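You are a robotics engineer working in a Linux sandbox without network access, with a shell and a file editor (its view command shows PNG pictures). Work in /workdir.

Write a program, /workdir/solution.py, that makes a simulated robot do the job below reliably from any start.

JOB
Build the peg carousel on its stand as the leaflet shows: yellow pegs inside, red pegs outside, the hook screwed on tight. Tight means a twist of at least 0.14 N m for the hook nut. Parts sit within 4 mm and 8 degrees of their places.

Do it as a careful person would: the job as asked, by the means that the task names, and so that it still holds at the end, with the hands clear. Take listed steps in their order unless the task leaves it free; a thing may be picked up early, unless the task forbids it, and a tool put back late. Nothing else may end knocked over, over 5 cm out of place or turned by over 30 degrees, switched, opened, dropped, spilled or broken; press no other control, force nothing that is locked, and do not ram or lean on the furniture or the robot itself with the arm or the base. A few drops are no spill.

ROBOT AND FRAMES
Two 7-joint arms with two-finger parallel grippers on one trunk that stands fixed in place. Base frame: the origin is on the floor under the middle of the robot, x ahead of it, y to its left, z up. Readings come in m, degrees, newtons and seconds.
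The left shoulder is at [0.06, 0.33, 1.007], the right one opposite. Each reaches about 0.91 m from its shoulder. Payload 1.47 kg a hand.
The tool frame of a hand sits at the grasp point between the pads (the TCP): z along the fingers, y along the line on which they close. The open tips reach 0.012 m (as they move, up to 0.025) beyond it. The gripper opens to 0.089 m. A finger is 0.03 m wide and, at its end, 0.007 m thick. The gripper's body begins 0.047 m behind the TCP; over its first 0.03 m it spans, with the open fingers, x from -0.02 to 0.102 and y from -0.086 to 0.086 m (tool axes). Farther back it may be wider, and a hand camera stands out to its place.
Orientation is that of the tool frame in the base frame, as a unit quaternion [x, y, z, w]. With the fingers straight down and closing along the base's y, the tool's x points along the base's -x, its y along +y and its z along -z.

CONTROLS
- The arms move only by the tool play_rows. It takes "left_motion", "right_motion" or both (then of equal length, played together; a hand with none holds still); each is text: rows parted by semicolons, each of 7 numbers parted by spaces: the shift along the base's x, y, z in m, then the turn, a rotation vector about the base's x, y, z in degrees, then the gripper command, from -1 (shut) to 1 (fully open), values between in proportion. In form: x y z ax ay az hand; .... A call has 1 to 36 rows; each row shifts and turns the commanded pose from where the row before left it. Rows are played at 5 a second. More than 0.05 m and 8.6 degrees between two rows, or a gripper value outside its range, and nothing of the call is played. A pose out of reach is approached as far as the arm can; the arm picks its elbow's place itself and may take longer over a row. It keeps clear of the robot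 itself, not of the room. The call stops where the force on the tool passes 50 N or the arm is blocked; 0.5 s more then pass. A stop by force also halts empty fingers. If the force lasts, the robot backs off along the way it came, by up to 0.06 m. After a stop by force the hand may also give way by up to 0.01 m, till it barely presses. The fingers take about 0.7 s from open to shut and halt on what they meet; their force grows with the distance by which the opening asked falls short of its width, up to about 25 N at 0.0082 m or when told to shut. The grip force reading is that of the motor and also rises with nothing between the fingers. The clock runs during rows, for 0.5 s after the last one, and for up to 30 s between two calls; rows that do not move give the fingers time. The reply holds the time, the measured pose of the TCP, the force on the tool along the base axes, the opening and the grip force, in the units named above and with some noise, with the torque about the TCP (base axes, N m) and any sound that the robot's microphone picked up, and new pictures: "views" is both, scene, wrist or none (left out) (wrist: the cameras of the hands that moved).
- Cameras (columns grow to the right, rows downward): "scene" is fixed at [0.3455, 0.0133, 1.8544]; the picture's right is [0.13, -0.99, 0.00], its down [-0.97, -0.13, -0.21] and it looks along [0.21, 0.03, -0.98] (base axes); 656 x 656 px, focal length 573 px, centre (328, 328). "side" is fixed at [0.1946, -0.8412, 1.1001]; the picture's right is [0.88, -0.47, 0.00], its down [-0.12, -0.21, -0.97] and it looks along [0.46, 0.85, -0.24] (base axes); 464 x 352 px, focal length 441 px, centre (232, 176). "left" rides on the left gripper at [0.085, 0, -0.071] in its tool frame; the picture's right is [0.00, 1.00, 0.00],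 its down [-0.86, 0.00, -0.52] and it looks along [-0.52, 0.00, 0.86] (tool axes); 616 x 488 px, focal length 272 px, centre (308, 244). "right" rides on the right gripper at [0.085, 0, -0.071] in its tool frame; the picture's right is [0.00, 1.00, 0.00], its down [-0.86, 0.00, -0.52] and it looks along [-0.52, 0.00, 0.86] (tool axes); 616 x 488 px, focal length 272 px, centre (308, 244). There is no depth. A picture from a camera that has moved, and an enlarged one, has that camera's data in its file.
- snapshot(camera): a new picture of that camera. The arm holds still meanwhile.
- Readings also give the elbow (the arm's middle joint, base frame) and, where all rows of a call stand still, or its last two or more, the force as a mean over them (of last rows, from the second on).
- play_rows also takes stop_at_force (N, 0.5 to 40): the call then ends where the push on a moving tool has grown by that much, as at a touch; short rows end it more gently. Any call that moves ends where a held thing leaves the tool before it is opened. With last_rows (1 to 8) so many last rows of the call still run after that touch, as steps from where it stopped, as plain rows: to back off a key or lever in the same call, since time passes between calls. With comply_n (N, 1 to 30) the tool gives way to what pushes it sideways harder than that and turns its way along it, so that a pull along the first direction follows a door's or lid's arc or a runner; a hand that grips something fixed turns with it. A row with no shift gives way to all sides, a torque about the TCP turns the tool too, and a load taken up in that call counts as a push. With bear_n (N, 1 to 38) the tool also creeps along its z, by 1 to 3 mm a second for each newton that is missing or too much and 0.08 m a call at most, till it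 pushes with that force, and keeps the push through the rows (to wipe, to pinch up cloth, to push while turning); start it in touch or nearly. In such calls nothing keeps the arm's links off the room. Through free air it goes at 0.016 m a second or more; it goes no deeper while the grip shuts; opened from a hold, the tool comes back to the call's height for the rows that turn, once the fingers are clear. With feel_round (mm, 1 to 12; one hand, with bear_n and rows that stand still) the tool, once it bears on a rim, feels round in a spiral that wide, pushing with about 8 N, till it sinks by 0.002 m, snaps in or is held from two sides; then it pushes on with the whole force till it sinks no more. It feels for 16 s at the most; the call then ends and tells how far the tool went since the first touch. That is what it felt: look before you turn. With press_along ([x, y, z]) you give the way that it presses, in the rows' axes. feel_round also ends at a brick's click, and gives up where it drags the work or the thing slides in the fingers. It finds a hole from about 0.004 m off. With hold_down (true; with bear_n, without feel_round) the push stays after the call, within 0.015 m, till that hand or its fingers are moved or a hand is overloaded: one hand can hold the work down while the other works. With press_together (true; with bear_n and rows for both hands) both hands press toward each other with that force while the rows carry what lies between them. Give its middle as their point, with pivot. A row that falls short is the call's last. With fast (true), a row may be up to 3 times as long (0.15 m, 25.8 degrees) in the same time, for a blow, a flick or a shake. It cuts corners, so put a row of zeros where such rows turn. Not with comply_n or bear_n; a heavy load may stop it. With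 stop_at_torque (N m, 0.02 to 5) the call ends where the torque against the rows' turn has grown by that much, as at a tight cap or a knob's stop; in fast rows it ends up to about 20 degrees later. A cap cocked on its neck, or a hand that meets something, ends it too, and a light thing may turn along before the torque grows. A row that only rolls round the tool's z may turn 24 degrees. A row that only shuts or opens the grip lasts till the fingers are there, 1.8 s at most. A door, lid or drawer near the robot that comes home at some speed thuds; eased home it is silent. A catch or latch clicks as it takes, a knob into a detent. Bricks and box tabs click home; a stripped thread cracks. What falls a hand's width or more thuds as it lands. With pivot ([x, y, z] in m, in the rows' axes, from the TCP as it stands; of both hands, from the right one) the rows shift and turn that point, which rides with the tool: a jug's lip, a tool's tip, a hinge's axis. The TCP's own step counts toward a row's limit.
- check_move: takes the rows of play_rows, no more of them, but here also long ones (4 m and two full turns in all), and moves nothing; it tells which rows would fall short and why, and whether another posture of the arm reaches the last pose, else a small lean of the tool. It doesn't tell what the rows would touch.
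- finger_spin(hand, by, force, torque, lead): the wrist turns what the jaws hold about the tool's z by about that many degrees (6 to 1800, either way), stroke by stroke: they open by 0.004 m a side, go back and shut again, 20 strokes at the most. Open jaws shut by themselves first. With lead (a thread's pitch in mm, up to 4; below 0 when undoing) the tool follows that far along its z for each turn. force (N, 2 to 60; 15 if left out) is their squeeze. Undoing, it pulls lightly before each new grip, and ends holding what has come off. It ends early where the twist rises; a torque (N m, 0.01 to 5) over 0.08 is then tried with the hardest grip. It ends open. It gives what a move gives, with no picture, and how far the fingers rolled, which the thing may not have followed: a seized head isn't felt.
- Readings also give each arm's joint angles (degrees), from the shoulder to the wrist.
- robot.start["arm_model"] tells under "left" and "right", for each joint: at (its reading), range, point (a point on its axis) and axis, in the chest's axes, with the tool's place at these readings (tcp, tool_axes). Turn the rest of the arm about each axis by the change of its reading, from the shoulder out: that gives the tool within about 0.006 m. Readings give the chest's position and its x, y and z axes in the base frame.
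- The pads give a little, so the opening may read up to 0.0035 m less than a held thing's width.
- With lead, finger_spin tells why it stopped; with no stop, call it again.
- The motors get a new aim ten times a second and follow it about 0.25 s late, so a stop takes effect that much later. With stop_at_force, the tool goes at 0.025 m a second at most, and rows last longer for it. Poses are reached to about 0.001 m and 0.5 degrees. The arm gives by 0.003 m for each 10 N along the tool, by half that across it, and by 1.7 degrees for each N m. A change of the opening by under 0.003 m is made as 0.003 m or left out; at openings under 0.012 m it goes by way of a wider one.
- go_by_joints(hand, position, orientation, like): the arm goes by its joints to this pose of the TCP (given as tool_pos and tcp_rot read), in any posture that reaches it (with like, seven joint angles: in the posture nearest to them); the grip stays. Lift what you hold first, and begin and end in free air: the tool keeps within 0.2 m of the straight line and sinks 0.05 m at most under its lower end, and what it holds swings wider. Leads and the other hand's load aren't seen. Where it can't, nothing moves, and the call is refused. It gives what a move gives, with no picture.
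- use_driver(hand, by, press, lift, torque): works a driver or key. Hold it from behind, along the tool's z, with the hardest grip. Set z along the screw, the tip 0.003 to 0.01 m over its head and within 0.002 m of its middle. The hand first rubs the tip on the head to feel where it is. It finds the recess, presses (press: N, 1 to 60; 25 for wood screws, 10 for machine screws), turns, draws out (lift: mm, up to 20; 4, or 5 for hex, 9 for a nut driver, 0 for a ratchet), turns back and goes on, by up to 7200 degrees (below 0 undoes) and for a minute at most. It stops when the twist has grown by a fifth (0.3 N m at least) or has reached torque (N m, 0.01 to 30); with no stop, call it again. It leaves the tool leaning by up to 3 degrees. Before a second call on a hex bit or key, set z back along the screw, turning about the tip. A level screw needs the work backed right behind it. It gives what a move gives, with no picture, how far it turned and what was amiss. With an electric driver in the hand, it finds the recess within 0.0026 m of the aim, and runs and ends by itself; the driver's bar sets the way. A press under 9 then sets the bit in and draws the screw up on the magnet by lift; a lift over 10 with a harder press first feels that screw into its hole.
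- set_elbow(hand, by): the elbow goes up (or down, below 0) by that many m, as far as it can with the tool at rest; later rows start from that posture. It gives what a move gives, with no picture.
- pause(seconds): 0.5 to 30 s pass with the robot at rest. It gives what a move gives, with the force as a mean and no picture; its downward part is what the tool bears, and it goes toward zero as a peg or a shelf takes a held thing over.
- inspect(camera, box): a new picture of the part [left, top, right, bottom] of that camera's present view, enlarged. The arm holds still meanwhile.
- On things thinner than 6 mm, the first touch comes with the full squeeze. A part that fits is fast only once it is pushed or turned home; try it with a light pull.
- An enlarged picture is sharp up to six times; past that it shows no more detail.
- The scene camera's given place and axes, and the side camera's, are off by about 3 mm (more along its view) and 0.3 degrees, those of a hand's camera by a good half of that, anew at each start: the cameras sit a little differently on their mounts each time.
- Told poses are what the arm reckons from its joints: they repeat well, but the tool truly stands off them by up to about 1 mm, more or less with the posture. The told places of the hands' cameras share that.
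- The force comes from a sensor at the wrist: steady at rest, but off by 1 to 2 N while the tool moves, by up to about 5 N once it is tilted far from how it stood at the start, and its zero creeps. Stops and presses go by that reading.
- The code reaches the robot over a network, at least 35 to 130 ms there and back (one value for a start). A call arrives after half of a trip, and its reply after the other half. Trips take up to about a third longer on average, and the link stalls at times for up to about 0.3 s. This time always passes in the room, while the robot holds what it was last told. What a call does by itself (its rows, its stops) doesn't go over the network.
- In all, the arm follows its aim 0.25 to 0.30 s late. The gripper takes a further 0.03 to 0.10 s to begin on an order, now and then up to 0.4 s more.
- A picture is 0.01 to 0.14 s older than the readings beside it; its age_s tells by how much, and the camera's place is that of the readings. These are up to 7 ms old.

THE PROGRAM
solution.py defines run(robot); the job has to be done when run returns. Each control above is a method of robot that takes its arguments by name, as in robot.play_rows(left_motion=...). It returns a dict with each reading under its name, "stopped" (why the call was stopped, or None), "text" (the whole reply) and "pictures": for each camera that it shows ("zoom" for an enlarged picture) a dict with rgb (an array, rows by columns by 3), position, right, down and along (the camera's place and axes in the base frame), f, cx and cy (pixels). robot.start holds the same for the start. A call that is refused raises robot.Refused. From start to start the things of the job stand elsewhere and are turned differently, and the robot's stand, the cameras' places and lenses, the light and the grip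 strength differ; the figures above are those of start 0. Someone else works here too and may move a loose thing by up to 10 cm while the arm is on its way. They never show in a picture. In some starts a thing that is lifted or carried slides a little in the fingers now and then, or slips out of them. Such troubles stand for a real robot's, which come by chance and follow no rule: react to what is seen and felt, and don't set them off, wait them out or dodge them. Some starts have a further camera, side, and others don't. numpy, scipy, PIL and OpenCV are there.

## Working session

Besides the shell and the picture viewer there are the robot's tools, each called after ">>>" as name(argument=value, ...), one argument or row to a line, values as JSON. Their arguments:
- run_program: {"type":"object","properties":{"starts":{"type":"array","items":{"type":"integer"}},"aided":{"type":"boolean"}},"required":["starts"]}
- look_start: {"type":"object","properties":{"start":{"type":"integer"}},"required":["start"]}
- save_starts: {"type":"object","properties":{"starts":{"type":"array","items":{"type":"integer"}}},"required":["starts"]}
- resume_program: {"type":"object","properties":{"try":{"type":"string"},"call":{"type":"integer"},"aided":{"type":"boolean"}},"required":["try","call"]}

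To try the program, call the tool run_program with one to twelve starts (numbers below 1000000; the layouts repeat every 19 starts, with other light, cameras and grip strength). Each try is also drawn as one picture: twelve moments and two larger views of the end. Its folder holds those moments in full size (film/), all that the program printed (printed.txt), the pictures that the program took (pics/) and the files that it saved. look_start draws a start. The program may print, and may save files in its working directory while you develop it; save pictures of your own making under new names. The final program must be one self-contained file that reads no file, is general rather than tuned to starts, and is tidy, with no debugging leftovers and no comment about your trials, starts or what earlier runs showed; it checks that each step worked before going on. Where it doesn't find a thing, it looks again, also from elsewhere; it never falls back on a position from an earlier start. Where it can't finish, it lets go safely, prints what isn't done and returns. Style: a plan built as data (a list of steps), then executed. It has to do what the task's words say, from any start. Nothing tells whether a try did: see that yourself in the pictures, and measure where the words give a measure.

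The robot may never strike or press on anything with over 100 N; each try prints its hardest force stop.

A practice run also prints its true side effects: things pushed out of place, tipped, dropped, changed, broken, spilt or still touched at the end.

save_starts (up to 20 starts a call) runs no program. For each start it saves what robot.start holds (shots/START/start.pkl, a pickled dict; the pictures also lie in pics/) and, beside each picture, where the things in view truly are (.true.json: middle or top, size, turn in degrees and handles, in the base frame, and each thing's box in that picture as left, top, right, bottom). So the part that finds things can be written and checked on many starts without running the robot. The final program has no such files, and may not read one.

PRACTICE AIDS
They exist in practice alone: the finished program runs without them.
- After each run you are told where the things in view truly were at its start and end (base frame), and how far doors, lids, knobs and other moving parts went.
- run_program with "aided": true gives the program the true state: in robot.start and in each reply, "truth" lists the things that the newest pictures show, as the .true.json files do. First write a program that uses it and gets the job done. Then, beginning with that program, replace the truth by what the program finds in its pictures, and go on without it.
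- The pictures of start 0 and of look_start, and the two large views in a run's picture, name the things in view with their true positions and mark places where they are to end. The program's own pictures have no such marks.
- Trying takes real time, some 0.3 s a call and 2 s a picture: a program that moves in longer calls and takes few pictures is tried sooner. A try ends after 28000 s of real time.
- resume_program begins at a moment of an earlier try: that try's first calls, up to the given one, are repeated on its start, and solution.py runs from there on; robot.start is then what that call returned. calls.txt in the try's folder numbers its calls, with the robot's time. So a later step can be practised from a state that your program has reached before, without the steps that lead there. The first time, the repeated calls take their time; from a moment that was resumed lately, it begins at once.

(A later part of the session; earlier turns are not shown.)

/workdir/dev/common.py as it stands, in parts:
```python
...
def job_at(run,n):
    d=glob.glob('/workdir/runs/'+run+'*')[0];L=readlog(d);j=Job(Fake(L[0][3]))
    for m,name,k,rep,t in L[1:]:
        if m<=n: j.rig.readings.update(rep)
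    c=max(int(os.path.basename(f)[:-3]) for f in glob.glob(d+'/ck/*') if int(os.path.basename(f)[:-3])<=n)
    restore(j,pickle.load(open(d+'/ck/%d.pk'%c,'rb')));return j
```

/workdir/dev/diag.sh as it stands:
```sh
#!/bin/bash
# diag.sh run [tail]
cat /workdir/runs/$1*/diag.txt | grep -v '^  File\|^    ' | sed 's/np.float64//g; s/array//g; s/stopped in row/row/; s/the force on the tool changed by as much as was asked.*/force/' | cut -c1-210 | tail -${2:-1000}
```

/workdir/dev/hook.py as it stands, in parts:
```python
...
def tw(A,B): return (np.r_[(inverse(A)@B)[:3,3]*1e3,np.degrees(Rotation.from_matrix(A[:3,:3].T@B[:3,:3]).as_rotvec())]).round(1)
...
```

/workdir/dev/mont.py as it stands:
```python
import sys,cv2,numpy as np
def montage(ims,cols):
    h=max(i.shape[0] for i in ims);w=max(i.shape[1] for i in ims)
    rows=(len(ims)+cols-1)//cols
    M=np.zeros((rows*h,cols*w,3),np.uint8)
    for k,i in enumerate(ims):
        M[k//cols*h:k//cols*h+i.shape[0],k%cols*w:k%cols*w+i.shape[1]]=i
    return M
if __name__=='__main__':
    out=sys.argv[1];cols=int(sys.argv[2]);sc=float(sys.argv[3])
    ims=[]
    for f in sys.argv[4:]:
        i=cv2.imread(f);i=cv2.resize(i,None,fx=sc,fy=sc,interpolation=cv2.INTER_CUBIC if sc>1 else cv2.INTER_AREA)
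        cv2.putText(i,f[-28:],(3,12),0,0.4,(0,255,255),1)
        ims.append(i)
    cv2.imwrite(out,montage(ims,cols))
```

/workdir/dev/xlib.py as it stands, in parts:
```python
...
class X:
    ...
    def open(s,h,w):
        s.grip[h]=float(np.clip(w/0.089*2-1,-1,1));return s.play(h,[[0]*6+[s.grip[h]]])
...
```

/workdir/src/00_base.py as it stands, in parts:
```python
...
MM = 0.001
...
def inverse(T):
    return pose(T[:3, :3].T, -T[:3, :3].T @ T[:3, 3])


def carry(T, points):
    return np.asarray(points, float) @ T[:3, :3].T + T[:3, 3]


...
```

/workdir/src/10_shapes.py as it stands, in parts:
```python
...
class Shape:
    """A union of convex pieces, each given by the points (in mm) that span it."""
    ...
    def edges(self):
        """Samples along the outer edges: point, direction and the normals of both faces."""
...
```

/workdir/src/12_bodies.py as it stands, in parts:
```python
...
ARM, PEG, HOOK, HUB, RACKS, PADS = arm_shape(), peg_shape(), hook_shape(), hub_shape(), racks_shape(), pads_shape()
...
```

```bash
cd /workdir && cat src/64_survey.py dev/common.py && dev/diag.sh 030 | grep -E "lined up|lowered|in hand" | head -40
```

```text
# ---------------------------------------------------------------- finding the loose parts

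CELL = 2 * MM
SPACE = np.array([(-0.225, -0.525, -0.008), (0.33, 0.525, 0.125)])
TRIAL_TURNS = np.array([turn(yaw) @ R for yaw in (0, 30, 60) for R in Rotation.create_group("O").as_matrix()])


class Chart:
    """One view's masks for one kind: pixels of its colour, those not yet explained, and those that are background."""

    def __init__(self, view, kind, bench):
        def mask(*names):
            return cv2.dilate(np.any([view.colour(name) > 127 for name in names], axis=0).astype(np.uint8), disc)

        size = 2 * int(1.0 * MM * view.f / (view.eye[2] - bench.mat[2, 3])) + 1
        disc = cv2.getStructuringElement(cv2.MORPH_ELLIPSE, (size, size))
        self.view, self.coloured = view, mask(kind.colour)
        self.fresh = self.coloured.copy()
        if kind.colour == "white":
            pixels = np.indices(view.size[::-1] // 4)[::-1].transpose(1, 2, 0) * 4 + 2.0
            table = bench.over_table(view.at_height(pixels, bench.mat[2, 3] - MAT_THICK)).astype(np.uint8)
            self.coloured = cv2.morphologyEx(self.coloured, cv2.MORPH_OPEN, np.ones((size + 2, size + 2)))
            self.fresh = self.coloured & cv2.resize(table, self.coloured.shape[::-1], interpolation=cv2.INTER_NEAREST)
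            self.background = cv2.erode((view.colour("bench") > 127).astype(np.uint8), disc) & ~mask("white")
        else:
            self.background = 1 - mask("blue", "yellow", "red", "glare")

    def tells(self, mask, points, known):
        """Which points this view shows, sharply enough, on the pixels of the mask."""
        pixels, depth = self.view.project(points)
        column, row = np.clip(pixels, 0, self.view.size - 1).astype(int).T
        hit = (mask[row, column] > 0) & (depth < 2 * MM * self.view.f)
        hit[hit] = self.view.shows(points[hit], known)
        return hit


def carve(charts, bench, known):
    """The points over the table that two views have in the colour and none shows as background."""
    origin = bench.mat @ pose(None, SPACE[0])
    nx, ny, nz = ((SPACE[1] - SPACE[0]) / CELL).astype(int)
    votes = np.zeros((nz, nx, ny), np.uint8)
    for chart in charts:
        view = chart.view
        lens = np.array([[view.f, 0, view.centre[0] - 0.5], [0, view.f, view.centre[1] - 0.5], [0, 0, 1]])
        x, y, z, at = (lens @ (inverse(view.pose) @ origin)[:3]).T
        for level in range(nz if chart.fresh.any() else 0):
            warp = np.column_stack([y * CELL, x * CELL, at + z * CELL * level])
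            votes[level] += cv2.warpPerspective(chart.coloured, warp, (ny, nx), flags=cv2.INTER_NEAREST | cv2.WARP_INVERSE_MAP)
    points = carry(origin, np.argwhere(votes >= 2)[:, [1, 2, 0]] * CELL)
    points = points[(points[:, 2] > bench.ground(points)) & ~bench.by_leaflet(points)]
    for chart in charts:
        points = points[~chart.tells(chart.background, points, known)]
    return outside(points, known, 0)


def unexplained(points, charts, known):
    """The points that two views show on coloured pixels which no known thing accounts for."""
    return points[sum(chart.tells(chart.fresh, points, known).astype(int) for chart in charts) >= 2]


def outside(points, bodies, by):
    """The points that are farther than this from all the bodies."""
    for shape, T in bodies:
        local = within(T, points)
        near = np.linalg.norm(local - shape.middle, axis=1) < shape.radius + by
        near[near] = shape.distance(local[near]) < by
        points = points[~near]
    return points


def lumps(points, least):
    """The connected groups of at least so many points, the largest first."""
    if len(points) < least:
        return []
    cells = tuple(((points - points.min(0)) / (2 * CELL)).astype(int).T)
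    filled = np.zeros(np.max(cells, axis=1) + 1, bool)
    filled[cells] = True
    labels = ndimage.label(filled, np.ones((3, 3, 3)))[0][cells]
    sizes = np.bincount(labels)
    return [points[labels == label] for label in np.argsort(-sizes) if sizes[label] >= least]


def guesses(kind, lump, solid, bench, count):
    """Distinct poses, at a lump of the carved solid, at which the kind's shape lies best within that solid."""
    shape = kind.shape
    low, high = lump.min(0) - shape.radius, lump.max(0) + shape.radius
    empty = np.ones(((high - low) / CELL).astype(int) + 2, bool)
    empty[tuple(np.round((solid[((solid > low) & (solid < high)).all(1)] - low) / CELL).astype(int).T)] = False
    away = ndimage.gaussian_filter(ndimage.distance_transform_edt(empty, CELL), 0.6)
    chart = np.stack([away, *np.gradient(away, CELL)], -1).astype(np.float32)
    model = thinned(shape.cloud, shape.radius / 7)
    centre = model.mean(0)
    seeds = [lump[np.linalg.norm(lump - lump.mean(0), axis=1).argmin()]]
    while len(seeds) < 12:
        distance = cKDTree(seeds).query(lump)[0]
        if distance.max() < 0.6 * shape.radius:
            break
        seeds.append(lump[distance.argmax()])
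    R, at = np.tile(TRIAL_TURNS, (len(seeds), 1, 1)), np.repeat(seeds, len(TRIAL_TURNS), axis=0)
    damping = len(model) * 0.02 * np.diag([1, 1, 1] + [0.2 * shape.radius ** 2] * 3)
    for step in range(24):
        arms = (model - centre) @ R.transpose(0, 2, 1)
        index = ((arms + (at - low)[:, None]) / CELL + 0.5).astype(int).transpose(2, 0, 1)
        values = chart.reshape(-1, 4)[np.ravel_multi_index(index, away.shape, mode="clip")]
        cost = np.minimum(values[..., 0], 4 * MM).mean(1)
        slope = np.concatenate([values[..., 1:], np.cross(arms, values[..., 1:])], -1)
        weighted = (slope / np.hypot(1, values[..., :1] / (4 * MM))).transpose(0, 2, 1)
        move = -np.linalg.solve(weighted @ slope + damping, weighted @ values[..., :1])[..., 0]
        R, at = Rotation.from_rotvec(move[:, 3:]).as_matrix() @ R, at + move[:, :3]
        if step in (7, 15, 23):
            best = np.argsort(cost)[:max(100, len(cost) // 2)]
            R, at, cost = R[best], at[best], cost[best]
    probes = shape.middle + np.diag(np.ptp(shape.corners, axis=0)) / 2
    cost[cKDTree(lump).query(at)[0] > 0.25 * shape.radius] = np.inf
    chosen, twins = [], HALF_TURNS[:1 + (shape is PEG)]
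    for T in (pose(r, a - r @ centre) for r, a, c in zip(R, at, cost) if c < min(cost.min() + 0.8 * MM, 2.5 * MM)):
        corners = carry(T, shape.corners)
        alike = (abs(carry(T @ twin, probes) - carry(other, probes)).max() < 4 * MM for other in chosen for twin in twins)
        if len(chosen) < count and (corners[:, 2] > bench.ground(corners) - 6 * MM).all() and not any(alike):
            chosen.append(T)
    return chosen


def best_fit(kind, poses, views, known):
    """The best fit of the kind's shape from several first guesses, if there is any."""
    rough = [fit(kind.shape, kind.colour, T, views, known, (4, 3, 2, 1, 0), stride=3) for T in poses]
    rough.sort(key=lambda f: -f.merit)
    fine = [fit(kind.shape, kind.colour, f.pose, views, known, (2, 1, 0, 0)) for f in rough[:2]]
    return max(fine, key=lambda f: f.merit, default=None)


def overlap(part, bodies):
    """Whether a good share of the part would lie inside the bodies."""
    points = carry(part.pose, part.kind.shape.cloud)
    return len(outside(points, bodies, 0.5 * MM)) < 0.7 * len(points)


def find_parts(kind, views, bench, known):
    """The parts of a kind that the views show besides the known bodies, the surest first."""
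    charts, known, found = [Chart(view, kind, bench) for view in views], list(known), []
    for chart, body in itertools.product(charts, known):
        if body[0] not in (RACKS, MAT):
            chart.view.paint(chart.fresh, body, 0, 2 * MM)
    solid = carve(charts, bench, known)
    waiting = [solid]
    while waiting:
        lump, *others = lumps(unexplained(waiting.pop(), charts, known), 100) or [None]
        waiting += others[::-1]
        best = lump is not None and best_fit(kind, guesses(kind, lump, solid, bench, 8), views, known)
        part = best and Part(kind, best.pose, best.score)
        if part and part.score > 0.35 and not overlap(part, known):
            found.append(part)
            known.append(part.body)
            for chart in charts:
                chart.view.paint(chart.fresh, part.body, 0, 2 * MM)
            solid, rest = outside(solid, [part.body], 1 * MM), outside(lump, [part.body], 2 * MM)
            waiting += [rest] if len(rest) < len(lump) - 50 else []
    return sorted(found, key=lambda part: -part.score)
import sys,glob,json,pickle,os,time
for _f in sorted(glob.glob('/workdir/src/*.py')): exec(compile(open(_f).read(),_f,'exec'))
sys.path.insert(0,'/workdir/dev')
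from mont import montage
np.set_printoptions(precision=4,suppress=True,linewidth=170)
def picture(f):
    j=json.load(open(f[:-4]+'.json'));j['rgb']=cv2.imread(f)[...,::-1].copy();return j
def draw(view,items,sc=1,im=None):
    im=cv2.resize(view.rgb[...,::-1].astype('u1'),None,fx=sc,fy=sc,interpolation=cv2.INTER_CUBIC) if im is None else im
    for shape,T,*rest in items:
        w,n,o=visible_edges(shape,T,view,rest[0] if rest else (),1)
        for p,k in zip(view.project(w)[0],o): cv2.circle(im,tuple(((p*sc-.5)*16).astype(int)),12,(0,255,0) if k else (255,0,255),-1,cv2.LINE_AA,4)
    return im
def ypr(T): return np.round(Rotation.from_matrix(T[:3,:3]).as_euler('ZYX',degrees=True),2)
def readlog(d):
    L=[];f=open(d+'/log.pk','rb')
    while True:
        try: L.append(pickle.load(f))
        except EOFError: return L
class Fake:
    class Refused(Exception): pass
    def __init__(s,start): s.start=start
def decode(p): return dict(p,rgb=cv2.imdecode(p['rgb'],1))
def load_views(d,lo=0,hi=10**9):
    L=readlog(d);rig=Rig(Fake(L[0][3]));V=[]
    for n,name,k,rep,t in L[1:]:
        if n>hi: break
        rig.readings.update(rep)
        if name=='inspect' and n>=lo:
            cam=rig.scene if k['camera']=='scene' else rig.hands[k['camera']].camera
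            v=View(decode(rep['pictures']['zoom']),cam.mount,rig.blockers(cam.name));v.cam=cam.name;v.n=n;v.zoom=v.f/cam.first['f'];V.append(v)
    return rig,V
_h=open('/workdir/dev/hook.py').read()
exec(_h[_h.index('def tw('):_h.index('def save(')]+_h[_h.index('def restore('):_h.index('def _wrap(')])
def job_at(run,n):
    d=glob.glob('/workdir/runs/'+run+'*')[0];L=readlog(d);j=Job(Fake(L[0][3]))
    for m,name,k,rep,t in L[1:]:
        if m<=n: j.rig.readings.update(rep)
    c=max(int(os.path.basename(f)[:-3]) for f in glob.glob(d+'/ck/*') if int(os.path.basename(f)[:-3])<=n)
    restore(j,pickle.load(open(d+'/ck/%d.pk'%c,'rb')));return j
[298 604]    in hand 0.55 [-1.7  0.3  1.   0.2  0.8  0. ]
[299 606]    lined up 0.89 [-0.3  0.1  0.9 -0.1 -0.7  0.1] left [-1.   0.3 57.8 -0.2  0.1  0. ]
[300 610]    lowered, left 18.8 [-1.  -0.5 -0.2] [ 0.   -0.01 -0.02]
[404 736]    in hand 0.77 [-0.1  1.  -0.4 -0.6  0.1 -0.1]
[405 737]    lined up 0.85 [ 0.3 -0.6  1.2 -0.2 -1.1 -0.3] left [-1.1  0.8 57.7  0.  -0.2  0. ]
[406 742]    lowered, left 18.7 [ 0.3  0.3 -0.1] [-0.06  0.01 -0.01]
[422 766]    in hand 0.69 [-0.2  0.2  1.3  0.7  0.5  0.4]
[423 768]    lined up 0.94 [ 1.4 -0.3  2.  -0.   0.9  0.8] left [ 0.3 -0.3 57.2  0.   0.3 -0.1]
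[424 772]    lowered, left 20.0 [0.  0.2 0.1] [-0.08  0.03 -0.03]
[440 797]    in hand 0.58 [-0.1  0.3  0.1  0.3  0.2  0.2]
[441 798]    lined up 0.81 [ 2.1  0.8  0.9 -0.4  0.3 -0.4] left [ 2.   0.3 57.5  0.1  0.3  0. ]
[442 803]    lowered, left 18.7 [-0.1  0.   0.5] [-0.04  0.03  0.01]
[458 832]    in hand 0.74 [-0.3  0.1  0.5  0.7  1.6 -0.3]
[459 833]    lined up 0.88 [-1.4 -0.6  2.  -0.1 -0.4 -0.1] left [-2.  -0.3 56.2  0.2 -0.1  0.4]
[460 838]    lowered, left 20.6 [ 0.  -0.1  0.2] [-0.01  0.02  0.02]
[476 865]    in hand 0.79 [-3.4 -0.6  2.   0.3  0.6 -0.3]
[477 867]    lined up 0.89 [-1.9  0.5  1.9  0.2 -0.6 -0.1] left [-1.1 -0.1 57.1 -0.1  0.   0.2]
[478 871]    lowered, left 18.8 [ 0.  -0.3  0.1] [-0.04  0.   -0.04]
[494 901]    in hand 0.72 [-0.9 -0.  -0.3 -0.1  0.2  0.1]
[495 902]    lined up 0.09 [-0.3  0.3  1.  -0.1 -0.3  0.7] left [-1.   0.3 56.9  0.1  0.1  0.1]
[496 907]    lowered, left 21.1 [-0.6 -0.2  0.3] [-0.08  0.1  -0.04]
[710 1155]    in hand 0.77 [ 0.3  0.7 -0.4  0.7 -0.1  0.3]
[712 1159]    lowered, left -1.1 [-0.2  0.  -0.2] [-0.1  -0.04  0.02]
[728 1192]    in hand 0.68 [-0.3  0.9 -0.4 -0.7  0.1 -0. ]
[729 1193]    lined up 0.85 [1.4 1.4 0.8 0.3 0.7 0.5] left [ 1.3  0.2 57.1  0.   0.  -0.1]
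[730 1197]    lowered, left 20.6 [-0.2 -0.2 -0.1] [-0.09 -0.05  0.01]
[750 1232]    in hand 0.72 [ 1.2  0.1  0.8  0.   0.  -0. ]
[751 1233]    lined up 0.79 [-1.3 -2.4  1.2  0.2 -0.5 -1.4] left [-1.   0.4 57.1 -0.1 -0.3  0.2]
[752 1237]    lowered, left 20.2 [0.  0.  0.2] [-0.1   0.   -0.07]
[791 1280]    in hand 0.53 [ 0.4  0.   0.8  0.1 -0.1 -0.1]
[799 1293]    in hand 0.83 [-1.4  0.2 -1.   0.1 -0.2  0. ]
[801 1297]    lowered, left -0.8 [ 0.4  0.2 -0.1] [-0.03  0.03  0.04]
[819 1324]    in hand 0.64 [0.6 0.2 0.3 0.1 0.  0. ]
[827 1336]    in hand 0.61 [-0.9 -0.1 -1.  -0.1 -0.2 -0.1]
[829 1340]    lowered, left -0.6 [-1.3 -0.4  2.2] [-0.04  0.02  0.02]
[847 1367]    in hand 0.45 [10.6  0.6 -5.6 -0.9  9.2 -0.4]
[855 1377]    in hand 0.62 [-9.1  0.2  6.2  0.2 -9.2  0. ]
[857 1381]    lowered, left -0.8 [-0.2 -0.8  2.3] [-0.1   0.   -0.04]
[876 1408]    in hand 0.53 [-0.2  0.1  0.1 -0.1 -0.5 -0. ]
[882 1416]    in hand 0.63 [-0.4  0.3 -0.8 -0.1  0.5 -0.1]
```

```bash
cd /workdir && cat > dev/t_star.py <<'E'
exec(open('/workdir/dev/common.py').read())
j=job_at('030',485)
for s in j.arm_seats: print(tw(s.pose,s.part.pose))
t=time.time()
hub=j.hub.part.pose
star=Shape([carry(inverse(hub)@s.part.pose,h.points)/MM for s in j.arm_seats for h in ARM.hulls],3.0)
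print(time.time()-t,len(star.planes));star.edges;print(time.time()-t,len(star.edges[0]))
E
python dev/t_star.py; dev/diag.sh 030 | sed -n 1,75p
```

```text
[ 1.9  1.  -1.1  0.4  1.1  0.3]
[ 0.5  0.7  0.6 -0.7  2.   1.2]
[ 0.9  0.5  0.3 -0.5  1.7  0.8]
[ 1.2  1.4  0.5 -0.   1.9  1. ]
[ 1.5  0.6 -0.3 -0.   1.9  1. ]
[ 1.6  0.6 -0.7  0.3  1.4  0.3]
0.0069768428802490234 612
0.05661296844482422 3744
[284 582] bench [ 0.6803 -0.0098  0.8176] [30.  0.  0.] [-0.0198 -0.0001 -0.069 ]
[284 582] CK 283 bench
[290 582] survey arm[] yellow peg[85, 85, 90, 91, 91, 92] red peg[92, 93, 93, 94, 94, 98] hook[]
[290 582] CK 289 survey
[290 582] tighten
[290 582] CK 289 tighten
[290 582] plan ('yellow peg', ([ 0.485, -0.372,  0.79 ]), ([-31.,  -0.,   0.]), 'l [0, 0, 6] ax1 f1 p330 op14 lean30 c1.4', '->', 27, 'l [0, 0, 6] ax1 f1 p330 op12 lean29 c0.7', []) 1.4s
[292 592]    refit yellow peg 0.95 128 [-2.1  1.9 -0.4  0.2  0.4 -0.2]
[295 597]    seized 16.0 [-0.3  0.1 -0.2] 25.4
[298 604]    in hand 0.55 [-1.7  0.3  1.   0.2  0.8  0. ]
[298 604]    host [0.89] 130 [-0.2 -0.   0.2 -0.1 -0.7  0.1]
[299 606]    lined up 0.89 [-0.3  0.1  0.9 -0.1 -0.7  0.1] left [-1.   0.3 57.8 -0.2  0.1  0. ]
[300 610]    lowered, left 18.8 [-1.  -0.5 -0.2] [ 0.   -0.01 -0.02]
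[303 613]    host [0.79] 92 [-0.3  0.3 -0.1 -0.2 -0.9 -0.3]
[303 613]    check yellow peg [0.91] 84 beside 0.0 proud 18.3 askew 0.3
[305 618]    press 4 [ 0.2 -0.2  4.8] 1.5
[306 619]    press -2 [ 0.9 -0.   0.7] 4.7
[308 621]    host [0.86] 82 [-0.   0.4  0.2 -0.2 -0.6  0.4]
[308 621]    check yellow peg [0.0, 0.0, 0.0] 0 beside 0.0 proud 0.0 askew 0.5
[308 621] SETBACK in settle : the yellow peg is not in its place
[309 626] bench [ 0.6803 -0.0098  0.8176] [30.  0.  0.] [-0.0198 -0.0001 -0.069 ]
[309 626] CK 308 bench
[315 626]    look around [0.75  0.026 0.749]
[330 637] survey arm[] yellow peg[85, 85, 91, 91, 92] red peg[92, 93, 93, 94, 94, 98] hook[]
[330 637] CK 329 survey
[330 637] tighten
[330 637] CK 329 tighten
[332 644]    press 4 [-0.1  0.3  4.1] 0.3
[333 646]    press -2 [1.1 0.8 1.6] 3.9
[335 647]    host [0.89] 84 [ 0.   0.4  0.4 -0.2 -0.6  0.1]
[335 647]    check yellow peg [0.0, 0.0, 0.0] 0 beside 0.0 proud 0.0 askew 0.7
[335 647] SETBACK in settle : the yellow peg is not in its place
[337 654] bench [ 0.6803 -0.0098  0.8176] [30.  0.  0.] [-0.0198 -0.0001 -0.069 ]
[337 654] CK 336 bench
[343 654]    look around [0.747 0.024 0.749]
[358 666]    look around [0.66  0.26  0.749]
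[373 680]    look around [ 0.661 -0.28   0.749]
[389 698] survey arm[] yellow peg[85, 85, 91, 91, 92] red peg[92, 93, 93, 94, 94, 98] hook[]
[389 698] CK 388 survey
[389 698] tighten
[389 698] CK 388 tighten
[392 713]    press 4 [ 0.  -0.   4.9] -0.1
[393 714]    press -2 [1.3 0.7 1. ] 3.7
[395 716]    host [0.87] 185 [-2.5  0.9  0.1 -0.1 -0.1  0.1]
[395 716]    check yellow peg [0.78] 40 beside 0.6 proud 1.3 askew 1.0
[395 716] plan ('yellow peg', ([ 0.719, -0.161,  0.798]), ([-52.,   0.,   0.]), 'r [0, 0, 6] ax1 f1 p0 op14 lean0 c0.8', '->', -152, 'r [0, 0, 6] ax1 f1 p0 op14 lean2 c1.1', []) 0.7s
[398 726]    refit yellow peg 0.96 116 [-0.1 -1.   0.1 -0.5 -0.  -0.3]
[401 730]    seized 16.0 [0.3 0.4 0.3] 25.1
[404 736]    in hand 0.77 [-0.1  1.  -0.4 -0.6  0.1 -0.1]
[404 736]    host [0.85] 172 [ 0.5 -0.3  0.2 -0.2 -1.1 -0.3]
[405 737]    lined up 0.85 [ 0.3 -0.6  1.2 -0.2 -1.1 -0.3] left [-1.1  0.8 57.7  0.  -0.2  0. ]
[406 742]    lowered, left 18.7 [ 0.3  0.3 -0.1] [-0.06  0.01 -0.01]
[409 745]    host [0.88] 208 [ 0.3  0.1  0.2 -0.1 -1.3 -0.2]
[409 745]    check yellow peg [0.86] 82 beside 0.2 proud 16.3 askew 0.4
[411 749]    press 4 [-0.2  0.   6.4] 3.3
[412 750]    press -2 [ 0.3  0.1 -1.2] 4.7
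[414 752]    host [0.9] 118 [-0.   0.1  0.5 -0.3 -1.3  0.3]
[414 752]    check yellow peg [0.92] 58 beside 0.4 proud 0.2 askew 0.7
[414 752] CK 413 set in
[414 752] plan ('yellow peg', ([ 0.778, -0.372,  0.799]), ([-146.,   -0.,    0.]), 'r [0, 0, 6] ax1 f1 p15 op14 lean15 c0.4', '->', -33, 'r [0, 0, 6] ax1 f1 p15 op14 lean14 c0.8', []) 0.9s
[416 756]    refit yellow peg 0.93 62 [ 0.3 -0.3  0.3 -0.1  0.1 -0.3]
[419 761]    seized 16.0 [0.2 0.7 0.1] 24.9
[422 766]    in hand 0.69 [-0.2  0.2  1.3  0.7  0.5  0.4]
[422 766]    host [0.94] 199 [-1.2 -0.5  1.2  0.  -0.9  0.8]
[423 768]    lined up 0.94 [ 1.4 -0.3  2.  -0.   0.9  0.8] left [ 0.3 -0.3 57.2  0.   0.3 -0.1]
[424 772]    lowered, left 20.0 [0.  0.2 0.1] [-0.08  0.03 -0.03]
[427 775]    host [0.86] 184 [-1.  -0.6  0.7  0.2 -0.8  0.1]
[427 775]    check yellow peg [0.82] 45 beside 0.2 proud 12.6 askew 2.9
[429 780]    press 4 [-0.7 -0.1  3.7] 1.9
[430 781]    press -2 [1.6 0.  0.4] 4.0
[432 783]    host [0.93] 165 [-1.3 -1.6  0.8 -0.2 -0.3  0.2]
[432 783]    check yellow peg [0.66, 0.16, 0.17] 24 beside 0.3 proud 1.3 askew 3.0
[432 783] CK 431 set in
[432 783] plan ('yellow peg', ([ 0.733, -0.113,  0.798]), ([-88.,   0.,   0.]), 'r [0, 0, 6] ax1 f1 p15 op14 lean15 c0.4', '->', 89, 'r [0, 0, 6] ax1 f1 p15 op14 lean13 c0.8', []) 0.5s
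[434 787]    refit yellow peg 0.93 62 [ 1.  -0.8  0.3 -0.1  0.   0.4]
```

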